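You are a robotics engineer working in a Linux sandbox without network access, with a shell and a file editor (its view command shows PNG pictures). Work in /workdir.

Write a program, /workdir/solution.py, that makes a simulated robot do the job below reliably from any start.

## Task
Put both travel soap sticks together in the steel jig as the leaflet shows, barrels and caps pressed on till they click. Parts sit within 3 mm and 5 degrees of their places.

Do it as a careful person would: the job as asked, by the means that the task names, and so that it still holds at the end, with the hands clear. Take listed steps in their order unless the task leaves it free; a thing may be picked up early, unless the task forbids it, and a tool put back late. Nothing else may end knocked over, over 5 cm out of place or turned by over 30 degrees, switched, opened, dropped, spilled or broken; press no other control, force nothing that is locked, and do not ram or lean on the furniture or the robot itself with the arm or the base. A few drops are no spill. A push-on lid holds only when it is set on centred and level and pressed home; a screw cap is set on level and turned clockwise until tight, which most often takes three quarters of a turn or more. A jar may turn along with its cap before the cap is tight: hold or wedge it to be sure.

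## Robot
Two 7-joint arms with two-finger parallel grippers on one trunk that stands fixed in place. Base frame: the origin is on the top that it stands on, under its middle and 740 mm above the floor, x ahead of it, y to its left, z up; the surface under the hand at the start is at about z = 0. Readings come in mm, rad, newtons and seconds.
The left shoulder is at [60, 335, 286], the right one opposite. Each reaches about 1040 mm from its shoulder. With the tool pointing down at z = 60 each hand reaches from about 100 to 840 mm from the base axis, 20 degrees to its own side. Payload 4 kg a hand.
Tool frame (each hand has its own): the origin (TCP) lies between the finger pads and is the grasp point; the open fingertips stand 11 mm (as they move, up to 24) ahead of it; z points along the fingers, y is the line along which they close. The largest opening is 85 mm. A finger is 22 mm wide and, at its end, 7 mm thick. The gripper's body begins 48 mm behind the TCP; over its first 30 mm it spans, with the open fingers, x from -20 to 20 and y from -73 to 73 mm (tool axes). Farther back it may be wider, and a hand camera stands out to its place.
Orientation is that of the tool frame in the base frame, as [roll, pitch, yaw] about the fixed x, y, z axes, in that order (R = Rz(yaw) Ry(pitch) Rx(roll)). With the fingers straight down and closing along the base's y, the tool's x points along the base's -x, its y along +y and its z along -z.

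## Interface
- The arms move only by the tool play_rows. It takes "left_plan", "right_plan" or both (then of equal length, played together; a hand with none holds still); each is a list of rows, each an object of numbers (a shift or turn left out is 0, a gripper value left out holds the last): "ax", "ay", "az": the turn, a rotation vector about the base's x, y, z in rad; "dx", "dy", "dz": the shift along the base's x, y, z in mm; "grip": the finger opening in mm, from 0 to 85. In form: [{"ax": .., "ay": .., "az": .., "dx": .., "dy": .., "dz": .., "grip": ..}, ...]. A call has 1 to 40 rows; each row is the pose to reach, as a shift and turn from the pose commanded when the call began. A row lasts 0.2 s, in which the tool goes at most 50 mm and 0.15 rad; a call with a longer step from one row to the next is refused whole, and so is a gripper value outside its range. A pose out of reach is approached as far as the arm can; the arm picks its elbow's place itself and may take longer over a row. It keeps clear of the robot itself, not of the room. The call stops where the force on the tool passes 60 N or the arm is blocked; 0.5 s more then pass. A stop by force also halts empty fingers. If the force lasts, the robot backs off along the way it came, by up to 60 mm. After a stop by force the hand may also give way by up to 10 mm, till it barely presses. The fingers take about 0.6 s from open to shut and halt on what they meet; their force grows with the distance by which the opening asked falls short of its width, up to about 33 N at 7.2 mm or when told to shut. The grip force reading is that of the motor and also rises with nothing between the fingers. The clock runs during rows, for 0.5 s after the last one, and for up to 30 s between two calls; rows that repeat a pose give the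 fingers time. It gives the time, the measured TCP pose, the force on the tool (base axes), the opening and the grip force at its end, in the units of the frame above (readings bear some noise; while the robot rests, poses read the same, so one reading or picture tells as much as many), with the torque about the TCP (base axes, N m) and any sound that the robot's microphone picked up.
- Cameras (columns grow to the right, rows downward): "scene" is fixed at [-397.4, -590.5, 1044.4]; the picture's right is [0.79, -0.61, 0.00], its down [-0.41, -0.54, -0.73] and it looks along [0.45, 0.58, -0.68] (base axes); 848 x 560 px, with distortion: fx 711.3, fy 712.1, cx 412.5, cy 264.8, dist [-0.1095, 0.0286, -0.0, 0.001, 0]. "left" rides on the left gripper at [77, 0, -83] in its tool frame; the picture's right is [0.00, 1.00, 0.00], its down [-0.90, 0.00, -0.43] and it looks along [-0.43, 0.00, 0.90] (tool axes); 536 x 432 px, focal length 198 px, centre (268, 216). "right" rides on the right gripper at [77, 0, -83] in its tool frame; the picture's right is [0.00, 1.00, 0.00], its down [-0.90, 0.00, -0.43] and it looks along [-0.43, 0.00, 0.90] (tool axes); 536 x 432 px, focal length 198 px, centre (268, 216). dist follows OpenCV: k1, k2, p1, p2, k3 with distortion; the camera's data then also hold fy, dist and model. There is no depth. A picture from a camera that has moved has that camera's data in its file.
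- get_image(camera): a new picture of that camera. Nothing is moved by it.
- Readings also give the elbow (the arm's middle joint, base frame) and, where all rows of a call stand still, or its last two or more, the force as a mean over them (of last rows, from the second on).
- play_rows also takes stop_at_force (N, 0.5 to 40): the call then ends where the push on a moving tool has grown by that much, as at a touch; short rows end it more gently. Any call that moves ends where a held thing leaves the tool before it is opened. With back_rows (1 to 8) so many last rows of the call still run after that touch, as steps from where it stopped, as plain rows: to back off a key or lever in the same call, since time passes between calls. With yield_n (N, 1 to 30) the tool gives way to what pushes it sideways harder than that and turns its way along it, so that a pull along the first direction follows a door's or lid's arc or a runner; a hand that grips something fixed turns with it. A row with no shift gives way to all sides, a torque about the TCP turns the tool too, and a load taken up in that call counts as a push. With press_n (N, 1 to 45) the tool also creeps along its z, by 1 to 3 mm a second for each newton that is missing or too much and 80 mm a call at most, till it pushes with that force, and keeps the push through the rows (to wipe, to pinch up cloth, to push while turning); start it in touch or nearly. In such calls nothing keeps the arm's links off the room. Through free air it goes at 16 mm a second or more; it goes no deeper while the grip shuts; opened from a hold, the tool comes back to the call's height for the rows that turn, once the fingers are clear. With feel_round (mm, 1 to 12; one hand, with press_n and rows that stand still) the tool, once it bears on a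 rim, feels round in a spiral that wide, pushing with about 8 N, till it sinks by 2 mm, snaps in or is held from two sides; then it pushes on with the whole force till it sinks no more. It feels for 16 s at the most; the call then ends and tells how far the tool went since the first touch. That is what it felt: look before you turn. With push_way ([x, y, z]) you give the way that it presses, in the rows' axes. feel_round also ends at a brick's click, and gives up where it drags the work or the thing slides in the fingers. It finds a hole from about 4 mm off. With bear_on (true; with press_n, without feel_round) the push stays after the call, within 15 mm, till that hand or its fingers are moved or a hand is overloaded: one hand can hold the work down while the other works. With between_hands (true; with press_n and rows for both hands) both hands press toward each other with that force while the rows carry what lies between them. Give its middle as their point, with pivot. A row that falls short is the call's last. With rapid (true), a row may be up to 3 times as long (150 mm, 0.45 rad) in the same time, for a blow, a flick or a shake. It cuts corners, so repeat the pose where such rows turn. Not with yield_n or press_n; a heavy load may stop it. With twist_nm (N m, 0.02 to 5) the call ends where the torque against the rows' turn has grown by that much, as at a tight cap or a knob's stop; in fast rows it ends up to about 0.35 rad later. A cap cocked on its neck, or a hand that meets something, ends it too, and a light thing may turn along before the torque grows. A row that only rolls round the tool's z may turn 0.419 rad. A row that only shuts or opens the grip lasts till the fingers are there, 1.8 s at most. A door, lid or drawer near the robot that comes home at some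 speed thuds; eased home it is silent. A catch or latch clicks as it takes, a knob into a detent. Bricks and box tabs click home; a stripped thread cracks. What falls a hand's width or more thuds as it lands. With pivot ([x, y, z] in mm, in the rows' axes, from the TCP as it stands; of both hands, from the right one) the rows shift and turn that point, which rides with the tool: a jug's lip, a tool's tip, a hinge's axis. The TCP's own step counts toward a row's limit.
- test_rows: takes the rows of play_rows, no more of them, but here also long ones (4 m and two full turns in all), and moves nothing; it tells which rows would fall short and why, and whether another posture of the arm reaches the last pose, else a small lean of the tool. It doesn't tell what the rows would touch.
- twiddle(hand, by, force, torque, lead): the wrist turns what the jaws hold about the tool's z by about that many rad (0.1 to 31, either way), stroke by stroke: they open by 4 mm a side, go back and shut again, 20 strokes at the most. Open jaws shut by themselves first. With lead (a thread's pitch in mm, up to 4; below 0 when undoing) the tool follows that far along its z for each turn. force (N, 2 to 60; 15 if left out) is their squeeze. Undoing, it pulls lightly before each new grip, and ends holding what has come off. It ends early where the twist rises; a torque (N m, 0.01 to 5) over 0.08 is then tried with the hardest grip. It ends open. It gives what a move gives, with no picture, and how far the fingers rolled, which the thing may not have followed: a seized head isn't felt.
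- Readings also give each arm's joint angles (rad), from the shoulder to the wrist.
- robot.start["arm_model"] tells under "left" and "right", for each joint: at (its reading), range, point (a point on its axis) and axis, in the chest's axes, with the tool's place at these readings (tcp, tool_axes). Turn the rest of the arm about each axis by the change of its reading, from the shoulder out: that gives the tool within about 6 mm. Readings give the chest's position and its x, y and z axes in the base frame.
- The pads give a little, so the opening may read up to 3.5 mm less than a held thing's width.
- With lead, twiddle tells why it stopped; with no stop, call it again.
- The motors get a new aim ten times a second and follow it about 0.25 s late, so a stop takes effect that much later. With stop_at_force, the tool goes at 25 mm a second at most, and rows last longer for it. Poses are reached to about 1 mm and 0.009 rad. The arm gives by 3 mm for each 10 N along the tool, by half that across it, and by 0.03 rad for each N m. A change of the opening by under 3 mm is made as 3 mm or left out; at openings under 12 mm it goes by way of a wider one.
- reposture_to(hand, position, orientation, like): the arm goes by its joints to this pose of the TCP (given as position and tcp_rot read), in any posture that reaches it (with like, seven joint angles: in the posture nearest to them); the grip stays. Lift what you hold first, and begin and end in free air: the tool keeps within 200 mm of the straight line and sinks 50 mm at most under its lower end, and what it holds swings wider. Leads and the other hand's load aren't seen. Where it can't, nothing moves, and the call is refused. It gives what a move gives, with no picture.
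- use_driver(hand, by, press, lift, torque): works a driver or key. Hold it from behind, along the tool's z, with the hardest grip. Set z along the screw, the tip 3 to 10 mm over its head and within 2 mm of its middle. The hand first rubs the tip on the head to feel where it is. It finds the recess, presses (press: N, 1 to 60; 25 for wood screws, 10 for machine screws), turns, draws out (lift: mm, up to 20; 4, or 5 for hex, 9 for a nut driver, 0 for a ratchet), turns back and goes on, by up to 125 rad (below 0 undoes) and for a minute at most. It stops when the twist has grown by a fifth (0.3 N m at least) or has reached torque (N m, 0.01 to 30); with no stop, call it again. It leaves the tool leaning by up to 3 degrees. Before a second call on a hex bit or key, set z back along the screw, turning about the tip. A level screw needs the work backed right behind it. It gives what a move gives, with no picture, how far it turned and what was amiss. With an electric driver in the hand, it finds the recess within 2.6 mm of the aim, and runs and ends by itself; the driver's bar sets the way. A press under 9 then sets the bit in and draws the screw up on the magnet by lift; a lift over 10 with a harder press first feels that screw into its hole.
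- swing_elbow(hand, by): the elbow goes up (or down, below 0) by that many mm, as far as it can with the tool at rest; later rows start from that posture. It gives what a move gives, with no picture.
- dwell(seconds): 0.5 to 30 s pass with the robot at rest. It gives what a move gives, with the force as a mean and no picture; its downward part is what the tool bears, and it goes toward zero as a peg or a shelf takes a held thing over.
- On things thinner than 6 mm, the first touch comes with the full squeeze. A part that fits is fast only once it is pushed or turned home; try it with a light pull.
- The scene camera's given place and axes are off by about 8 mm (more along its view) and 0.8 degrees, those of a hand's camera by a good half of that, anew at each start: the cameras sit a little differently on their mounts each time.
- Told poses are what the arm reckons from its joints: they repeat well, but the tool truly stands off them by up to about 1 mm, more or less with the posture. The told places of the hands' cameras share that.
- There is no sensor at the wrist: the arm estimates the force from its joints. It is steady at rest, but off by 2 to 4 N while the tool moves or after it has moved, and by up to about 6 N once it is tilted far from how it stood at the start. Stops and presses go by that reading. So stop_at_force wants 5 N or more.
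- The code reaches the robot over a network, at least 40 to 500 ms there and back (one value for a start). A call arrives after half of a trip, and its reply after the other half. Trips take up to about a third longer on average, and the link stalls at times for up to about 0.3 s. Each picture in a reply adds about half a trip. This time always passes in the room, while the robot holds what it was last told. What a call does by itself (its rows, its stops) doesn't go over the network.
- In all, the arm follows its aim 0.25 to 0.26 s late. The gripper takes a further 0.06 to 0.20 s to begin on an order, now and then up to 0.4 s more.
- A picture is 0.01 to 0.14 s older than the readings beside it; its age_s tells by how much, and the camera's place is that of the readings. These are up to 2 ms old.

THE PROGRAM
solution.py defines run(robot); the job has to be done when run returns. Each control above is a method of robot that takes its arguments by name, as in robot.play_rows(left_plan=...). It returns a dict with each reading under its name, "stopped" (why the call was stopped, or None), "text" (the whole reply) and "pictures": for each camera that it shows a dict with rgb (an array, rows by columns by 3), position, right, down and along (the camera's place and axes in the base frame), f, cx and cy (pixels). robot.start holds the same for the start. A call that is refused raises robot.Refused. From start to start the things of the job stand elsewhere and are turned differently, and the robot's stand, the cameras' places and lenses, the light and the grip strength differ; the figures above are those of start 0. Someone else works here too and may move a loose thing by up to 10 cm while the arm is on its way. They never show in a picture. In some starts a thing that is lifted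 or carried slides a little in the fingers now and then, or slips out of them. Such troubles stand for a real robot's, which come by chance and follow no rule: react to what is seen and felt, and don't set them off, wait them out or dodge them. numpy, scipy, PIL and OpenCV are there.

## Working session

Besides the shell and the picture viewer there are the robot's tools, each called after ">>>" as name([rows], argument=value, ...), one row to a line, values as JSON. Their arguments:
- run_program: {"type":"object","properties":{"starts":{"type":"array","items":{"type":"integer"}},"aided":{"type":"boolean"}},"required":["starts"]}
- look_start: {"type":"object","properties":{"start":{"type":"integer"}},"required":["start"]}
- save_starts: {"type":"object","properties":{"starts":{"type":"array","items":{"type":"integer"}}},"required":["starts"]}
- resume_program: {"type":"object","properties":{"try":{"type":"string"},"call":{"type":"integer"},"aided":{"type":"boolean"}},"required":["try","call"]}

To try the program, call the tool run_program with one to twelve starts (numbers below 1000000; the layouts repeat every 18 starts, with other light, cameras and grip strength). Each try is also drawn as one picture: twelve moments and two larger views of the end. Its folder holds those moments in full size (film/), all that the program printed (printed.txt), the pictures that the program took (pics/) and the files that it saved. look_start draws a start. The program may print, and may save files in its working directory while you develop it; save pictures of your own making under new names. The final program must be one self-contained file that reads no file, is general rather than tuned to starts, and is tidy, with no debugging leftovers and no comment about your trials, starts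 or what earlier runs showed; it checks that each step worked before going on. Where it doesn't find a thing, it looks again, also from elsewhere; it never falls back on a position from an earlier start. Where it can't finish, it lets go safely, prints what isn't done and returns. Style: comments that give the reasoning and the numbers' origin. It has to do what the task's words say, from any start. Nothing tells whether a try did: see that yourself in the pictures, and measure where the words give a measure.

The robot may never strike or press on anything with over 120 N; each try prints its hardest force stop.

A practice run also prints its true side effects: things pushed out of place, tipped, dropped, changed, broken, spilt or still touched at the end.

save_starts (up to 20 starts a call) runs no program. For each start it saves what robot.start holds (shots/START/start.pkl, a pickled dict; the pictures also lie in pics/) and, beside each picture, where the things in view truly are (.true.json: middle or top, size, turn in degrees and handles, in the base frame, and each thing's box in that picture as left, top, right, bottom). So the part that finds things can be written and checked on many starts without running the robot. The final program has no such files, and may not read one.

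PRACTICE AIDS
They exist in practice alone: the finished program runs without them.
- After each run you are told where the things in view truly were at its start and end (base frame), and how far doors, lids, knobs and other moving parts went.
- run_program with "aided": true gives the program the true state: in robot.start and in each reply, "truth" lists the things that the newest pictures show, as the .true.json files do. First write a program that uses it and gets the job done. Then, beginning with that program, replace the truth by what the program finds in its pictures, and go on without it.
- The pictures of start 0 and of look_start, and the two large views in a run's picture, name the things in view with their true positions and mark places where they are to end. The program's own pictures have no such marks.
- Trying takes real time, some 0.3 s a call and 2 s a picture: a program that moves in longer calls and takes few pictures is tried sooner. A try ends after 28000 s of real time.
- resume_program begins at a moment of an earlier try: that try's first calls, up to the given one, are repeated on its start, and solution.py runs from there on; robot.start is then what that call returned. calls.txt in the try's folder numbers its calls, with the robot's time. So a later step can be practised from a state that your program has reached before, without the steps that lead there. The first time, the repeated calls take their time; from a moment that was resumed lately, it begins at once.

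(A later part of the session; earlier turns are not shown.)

View /workdir/m0.png

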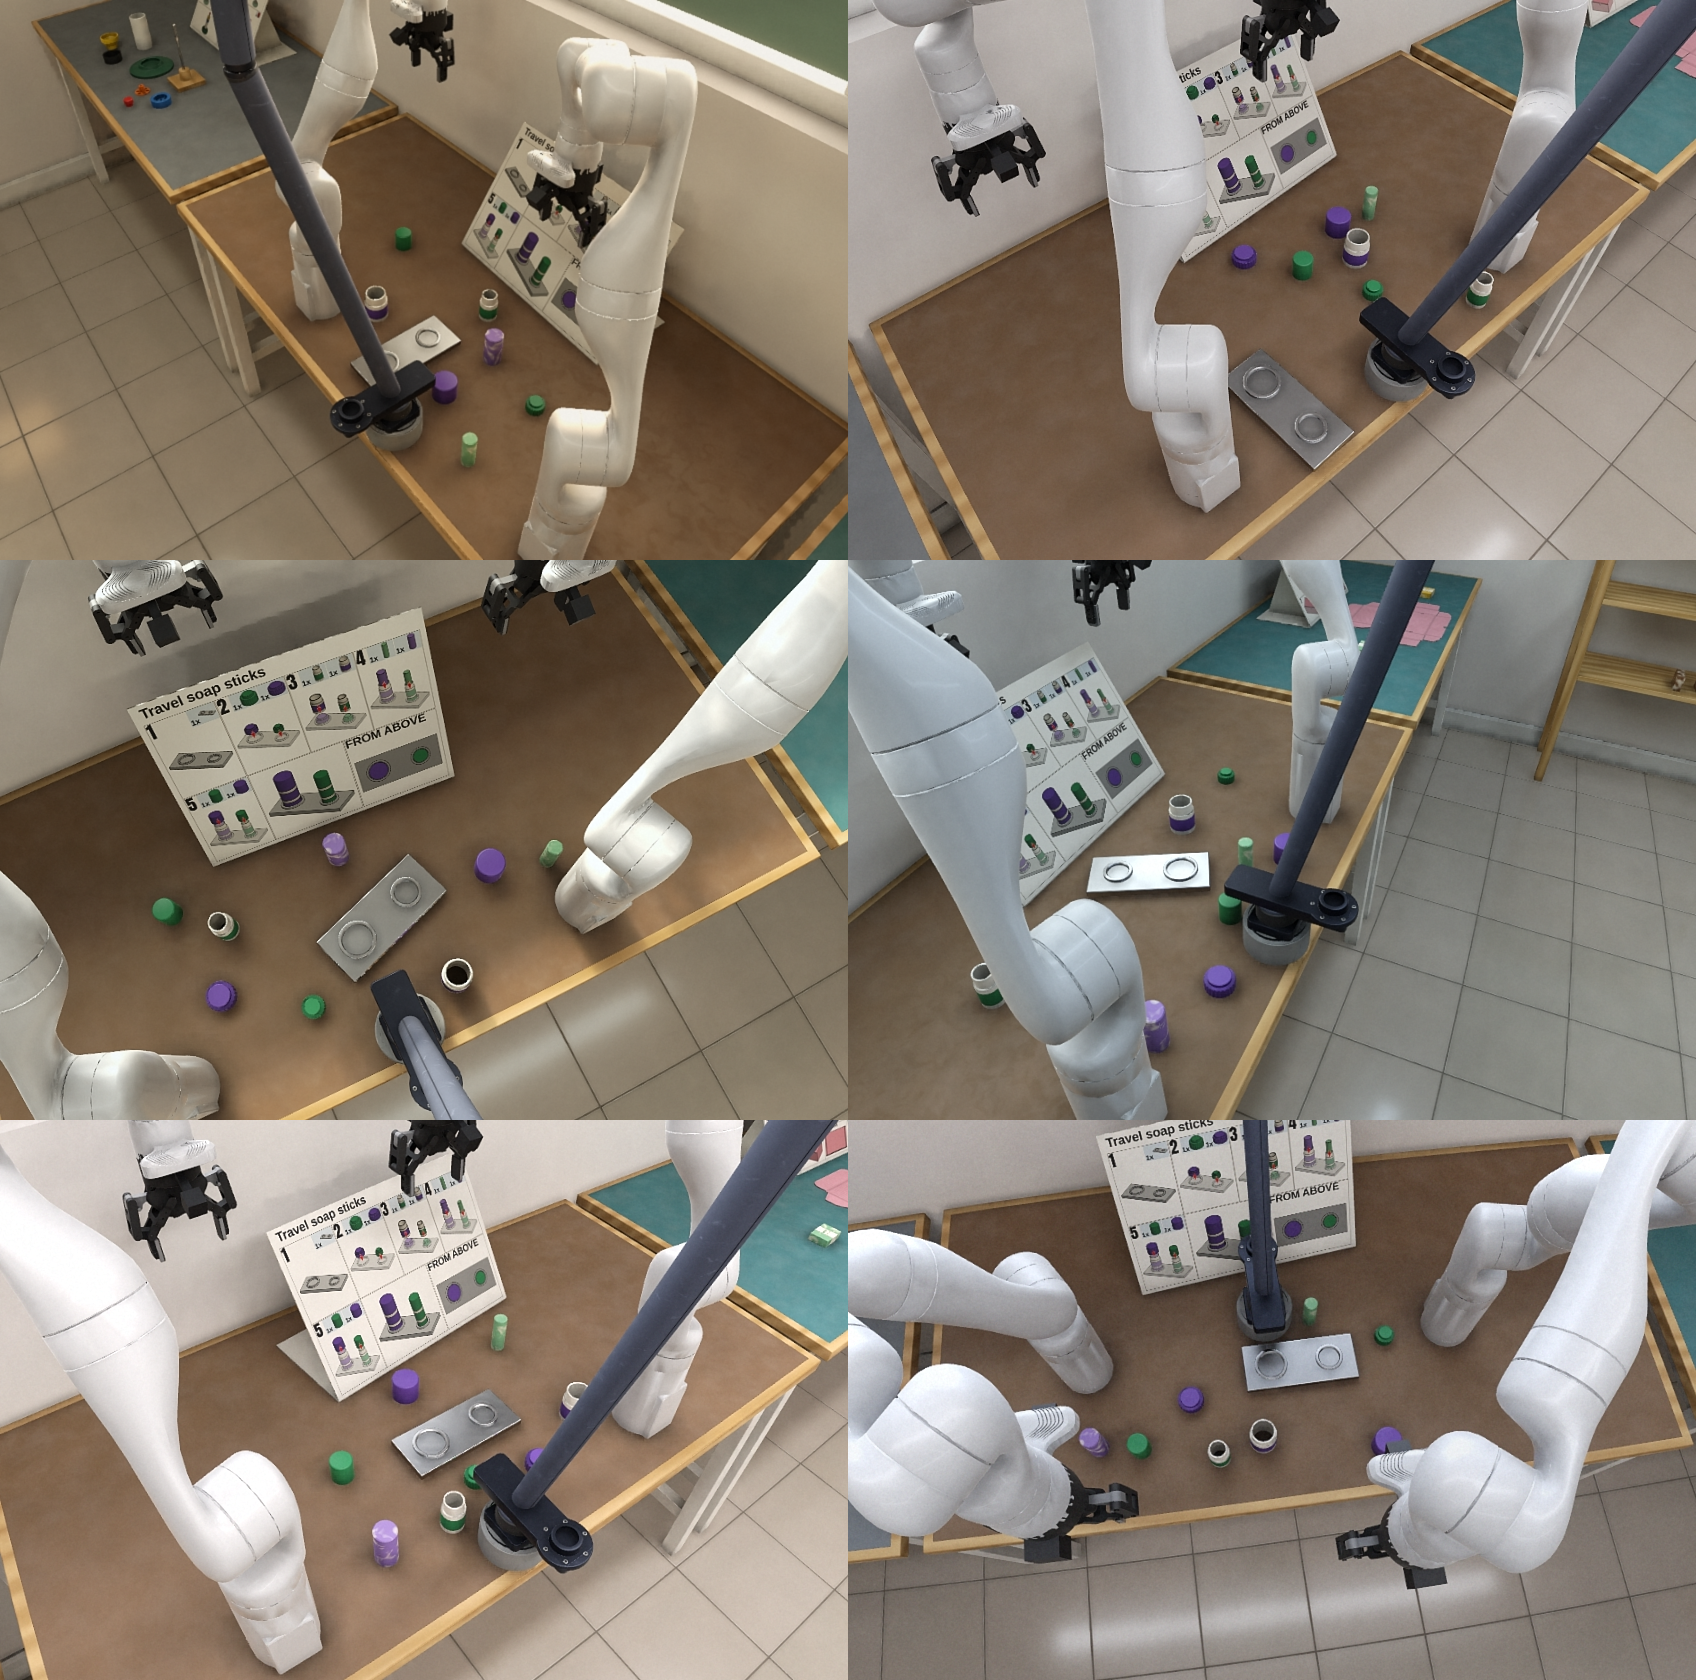

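View /workdir/m1.png

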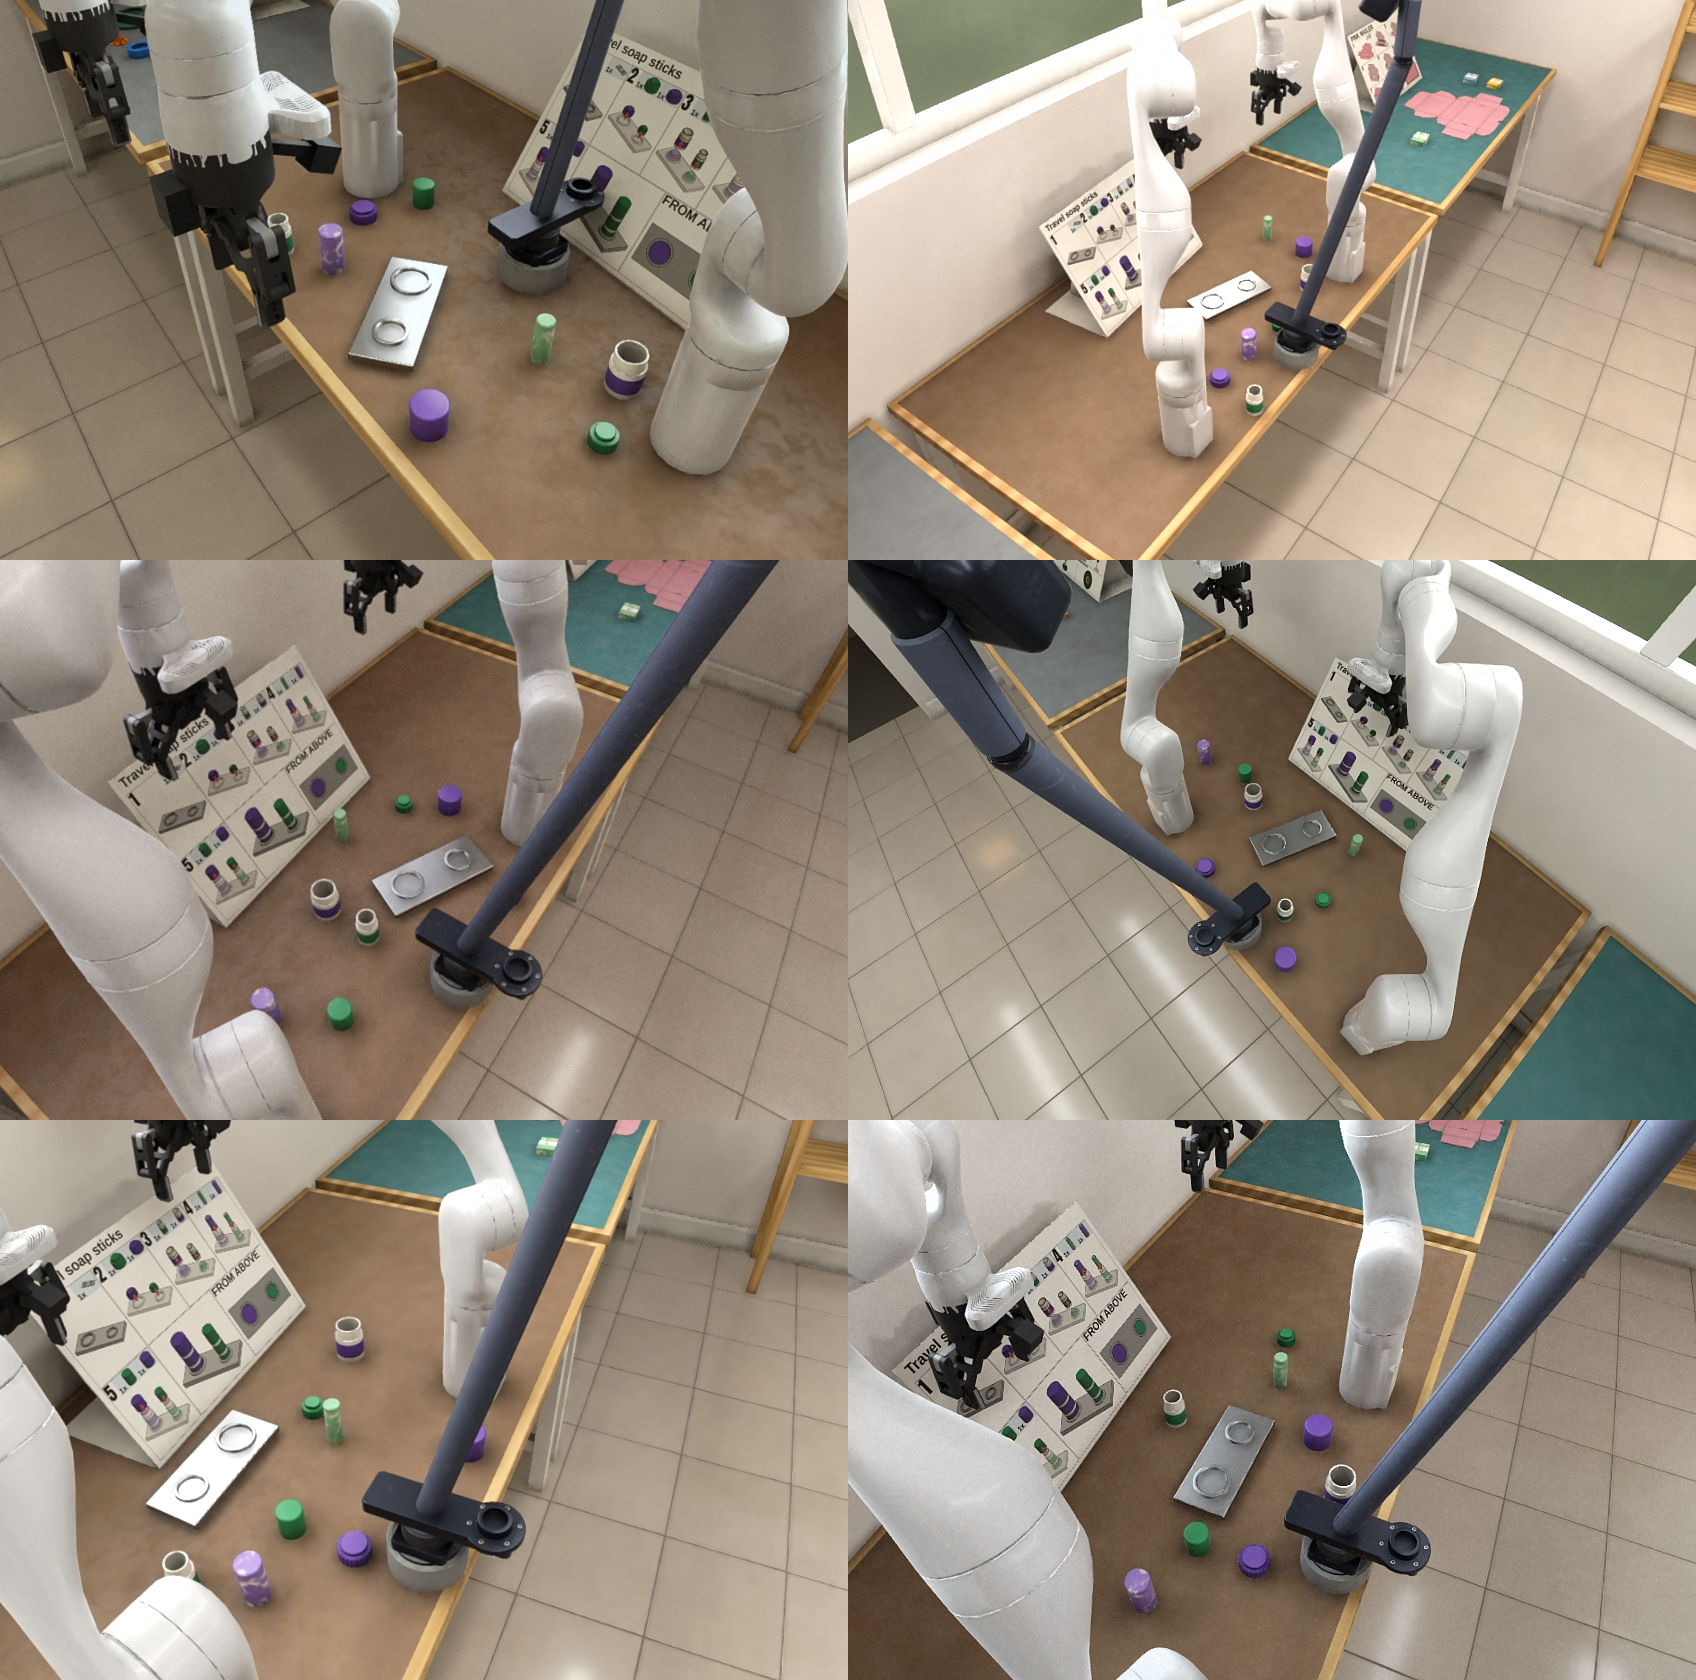

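View /workdir/m2.png

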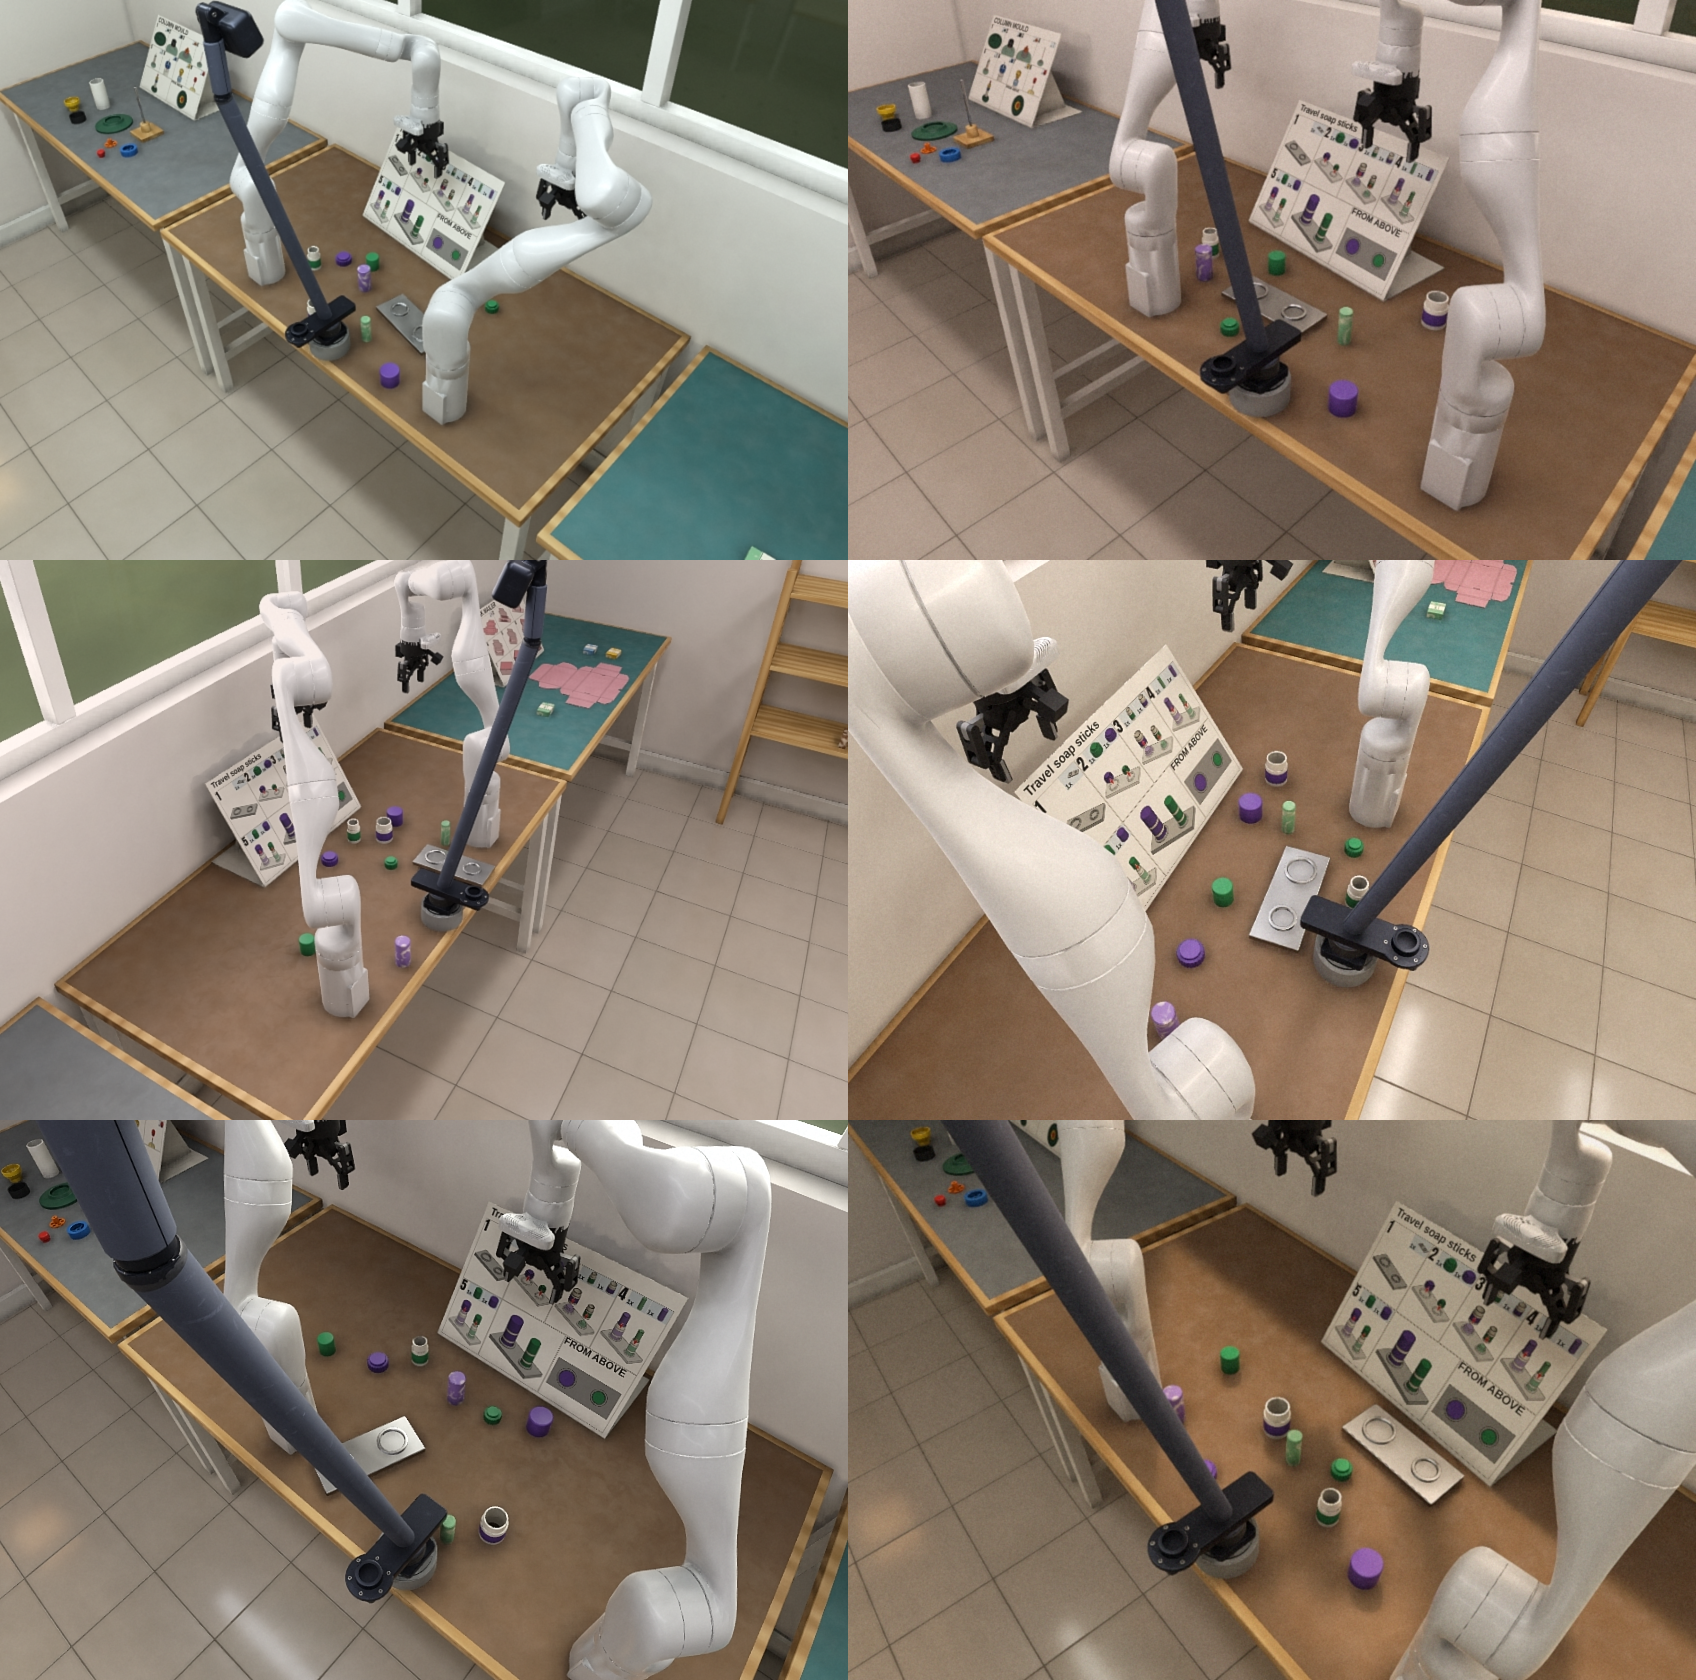

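```bash
cd /workdir; python3 -c "
from PIL import Image
im=Image.open('shots/2/pics/000_scene.png').crop((110,30,480,320)); im=im.resize((im.width*4,im.height*4),Image.LANCZOS); im.save('leaf.png')
"
```

```text
(no output)
```

View /workdir/leaf.png

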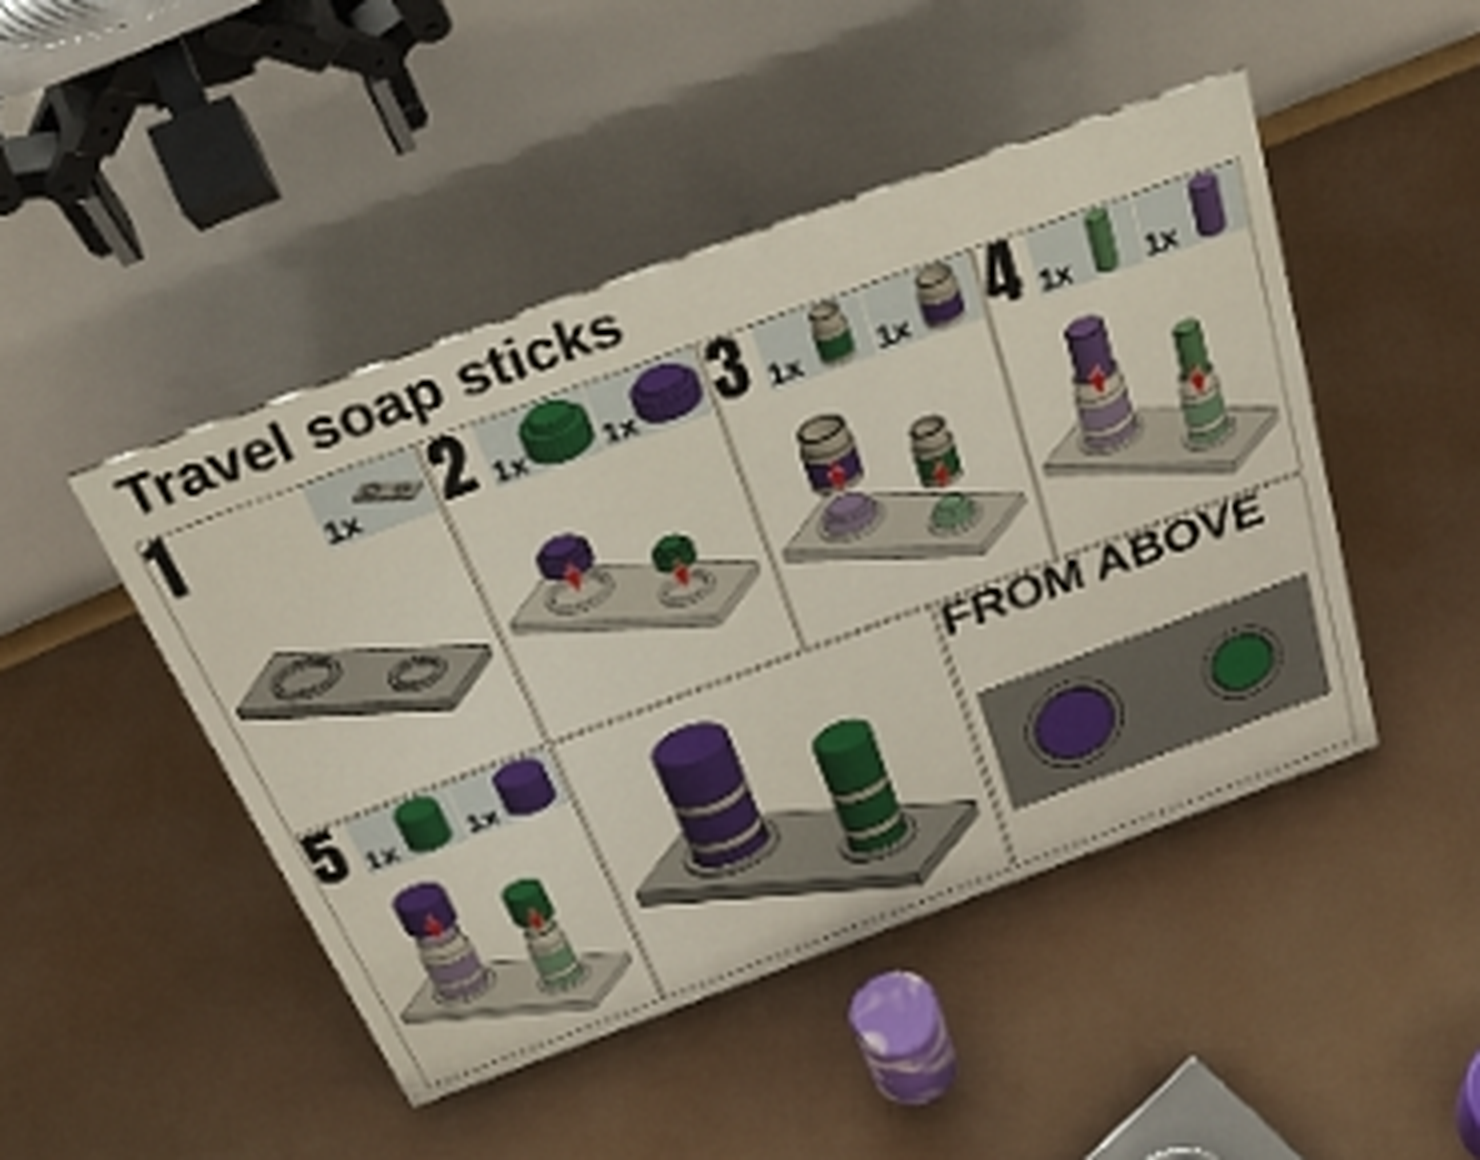

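```bash
cd /workdir; python3 -c "
from PIL import Image
L=[(6,(100,20,380,340)),(1,(50,40,230,230)),(5,(170,260,450,460)),(6,(470,150,650,310)),(13,(330,290,490,430)),(10,(350,330,540,490))]
im=Image.new('RGB',(1800,1200))
for i,(s,b) in enumerate(L):
    c=Image.open(f'shots/{s}/pics/000_scene.png').crop(b); k=600/max(c.size); c=c.resize((int(c.width*k),int(c.height*k)),Image.LANCZOS).point(lambda v:255*(v/255)**0.65); im.paste(c,((i%3)*600,(i//3)*600))
im.save('v.png')
"
```

```text
(no output)
```

View /workdir/v.png

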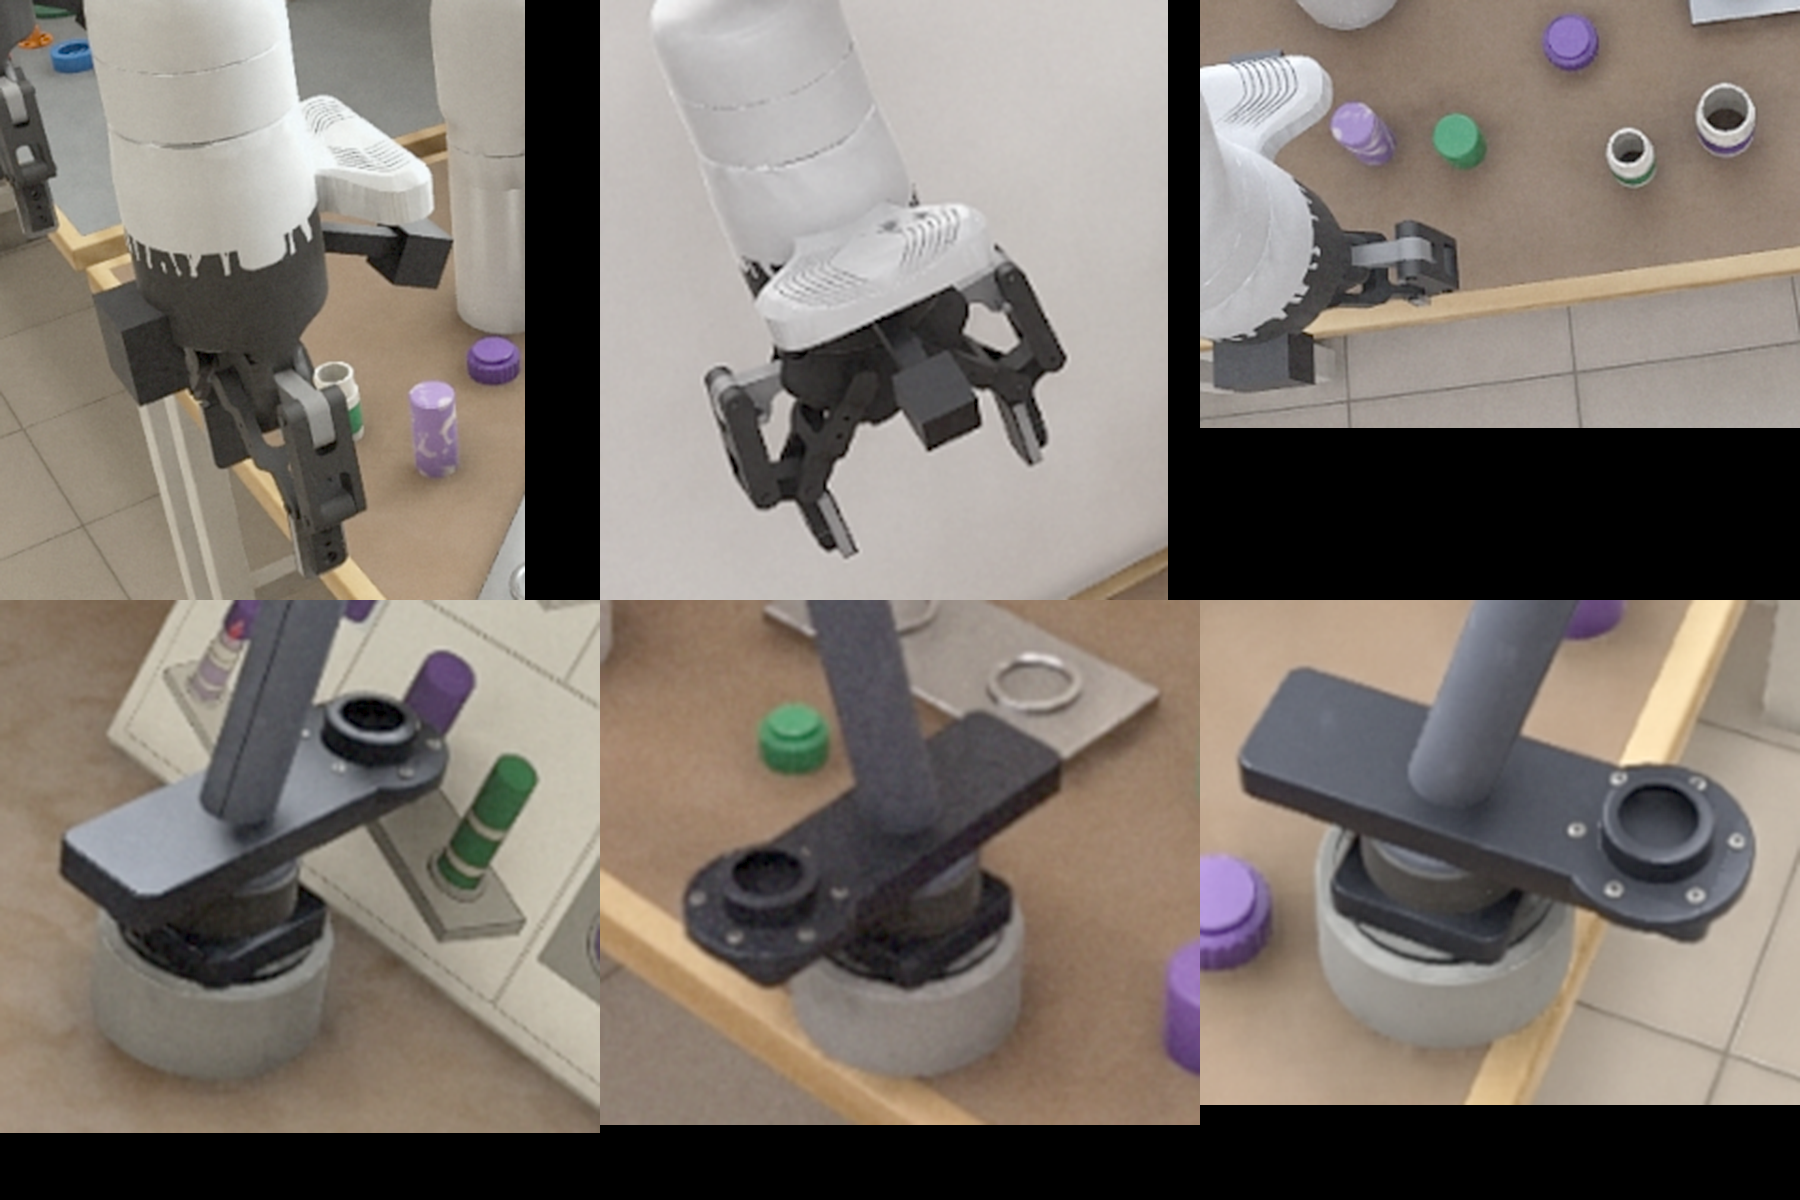

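```bash
cd /workdir; cat > solution.py <<'E'
import numpy as np, time
def show(r):
    print({k:(v if k not in('pictures','arm_model','text') else (list(v) if k!='text' else None)) for k,v in r.items()}); print(r.get('text'))
def run(robot):
    print([a for a in dir(robot) if not a.startswith('_')])
    s=robot.start
    print(s.get('truth'))
    p=np.array(s['right_position'])
    for tgt in [(222,-121,15),(58,-131,50),(114,2,25),(40,-95,40),(79,-53,15),(10,-213,40),(142,-309,50),(131,239,40),(297,373,20)]:
        t=time.time()
        d=np.array(tgt)-p
        r=robot.test_rows(right_plan=[dict(dx=d[0],dy=d[1]),dict(dx=d[0],dy=d[1],dz=d[2])])
        print(tgt,time.time()-t); show(r)
    t=time.time()
    r=robot.play_rows(right_plan=[dict(dx=-20*i,dy=-20*i) for i in range(1,6)])
    print(time.time()-t);show(r)
    t=time.time()
    r=robot.get_image(camera='right')
    print(time.time()-t);show(r)
    r=robot.dwell(seconds=0.5); show(r)
E
```

```text
(no output)
```

>>> run_program(starts=[0], aided=true)

```text
start 0: the program ran to its end; ended at 3 s after 12 calls; force stops 0; side effects: none; picture: runs/002_start0/film.png
truly, at the start (base frame, mm): steel jig middle [113.0, 115.0, 10.0], turned 0.0 degrees; purple soap stick middle [236.0, 10.0, 35.0], turned -55.0 degrees; green case foot middle [222.0, -121.0, 12.0], turned 158.0 degrees; green soap stick middle [58.0, -131.0, 35.0], turned 19.0 degrees; purple case barrel middle [131.0, 239.0, 30.0], turned -101.0 degrees; purple case cap middle [114.0, 2.0, 20.0], turned -1.0 degrees; green case barrel middle [305.0, 100.0, 30.0], turned 22.0 degrees; green case cap middle [297.0, 373.0, 20.0], turned 24.0 degrees; soap stick leaflet middle [487.0, 82.0, 133.0], turned -93.0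 degrees
truly, at the end (base frame, mm): steel jig middle [113.0, 115.0, 10.0], turned 0.0 degrees; purple soap stick middle [236.0, 10.0, 35.0], turned -55.0 degrees; green case foot middle [222.0, -121.0, 12.0], turned 158.0 degrees; green soap stick middle [58.0, -131.0, 35.0], turned 19.0 degrees; purple case barrel middle [131.0, 239.0, 30.0], turned -101.0 degrees; purple case cap middle [114.0, 2.0, 20.0], turned -1.0 degrees; green case barrel middle [305.0, 100.0, 30.0], turned 22.0 degrees; green case cap middle [297.0, 373.0, 20.0], turned 24.0 degrees; soap stick leaflet middle [487.0, 82.0, 133.0], turned -93.0 degrees
 'right_tcp_rot': [3.141, 0.0, 3.141], 'right_contact_force': [0.0, 0.1, -1.3], 'right_mean force': [0.09, 0.12, -1.4], 'right_moment': [-0.02, 0.07, -0.15], 'right_gripper_width': 85.1, 'right_grip_force': 0.1, 'right_joint angles': [0.782, 0.091, -0.049, 1.937, 0.005, 1.114, 2.309], 'right_elbow': [90.8, -307.1, 705.0], 'chest position': [-0.3, -0.0, 286.0], 'chest axes': [[1.0, 0.0, 0.0], [0.0, 1.0, 0.0], [0.0, 0.0, 1.0]], 'truth': [{'name': 'steel jig', 'centre': [113.0, 115.0, 10.0], 'size': [200.0, 85.0, 20.0], 'yaw': 0.0, 'tilt': 0, 'foot_top_z': [0.0, 20.0]}, {'name': 'purple soap stick', 'centre': [236.0, 10.0, 35.0], 'size': [34.0, 34.0, 70.0], 'yaw': -55.0, 'tilt': 0, 'foot_top_z': [0.0, 70.0]}, {'name': 'green case foot', 'centre': [222.0, -121.0, 12.0], 'size': [35.0, 35.0, 23.0], 'yaw': 158.0, 'tilt': 0, 'foot_top_z': [0.0, 23.0]}, {'name': 'green soap stick', 'centre': [58.0, -131.0, 35.0], 'size': [24.0, 24.0, 70.0], 'yaw': 19.0, 'tilt': 0, 'foot_top_z': [0.0, 70.0]}, {'name': 'purple case barrel', 'centre': [131.0, 239.0, 30.0], 'size': [45.0, 45.0, 60.0], 'yaw': -101.0, 'tilt': 0, 'foot_top_z': [0.0, 60.0]}, {'name': 'purple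 case cap', 'centre': [114.0, 2.0, 20.0], 'size': [46.0, 46.0, 40.0], 'yaw': -1.0, 'tilt': 0, 'foot_top_z': [0.0, 40.0]}, {'name': 'green case barrel', 'centre': [305.0, 100.0, 30.0], 'size': [35.0, 35.0, 60.0], 'yaw': 22.0, 'tilt': 0, 'foot_top_z': [0.0, 60.0]}, {'name': 'green case cap', 'centre': [297.0, 373.0, 20.0], 'size': [36.0, 36.0, 40.0], 'yaw': 24.0, 'tilt': 0, 'foot_top_z': [0.0, 40.0]}, {'name': 'soap stick leaflet', 'centre': [487.0, 82.0, 133.0], 'size': [420.0, 193.0, 265.0], 'yaw': -93.0, 'tilt': 0, 'foot_top_z': [0.0, 265.0]}], 'pictures': []}
time_s: 3.2
left_position: [495.1, 539.5, 298.9]
left_tcp_rot: [3.141, 0.0, 3.14]
left_contact_force: [0.4, -0.3, 0.2]
left_mean force: [0.35, -0.26, 0.2]
left_moment: [0.03, 0.05, 0.0]
left_gripper_width: 85.1
left_grip_force: 0.0
left_joint angles: [0.019, 0.49, 0.777, 1.356, -0.34, 1.429, -2.395]
left_elbow: [262.0, 333.1, 655.1]
right_position: [275.6, -94.2, 256.5]
right_tcp_rot: [3.141, 0.0, 3.141]
right_contact_force: [0.0, 0.1, -1.3]
right_mean force: [0.09, 0.12, -1.4]
right_moment: [-0.02, 0.07, -0.15]
right_gripper_width: 85.1
right_grip_force: 0.1
right_joint angles: [0.782, 0.091, -0.049, 1.937, 0.005, 1.114, 2.309]
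right_elbow: [90.8, -307.1, 705.0]
chest position: [-0.3, -0.0, 286.0]
chest axes: [[1.0, 0.0, 0.0], [0.0, 1.0, 0.0], [0.0, 0.0, 1.0]]
```

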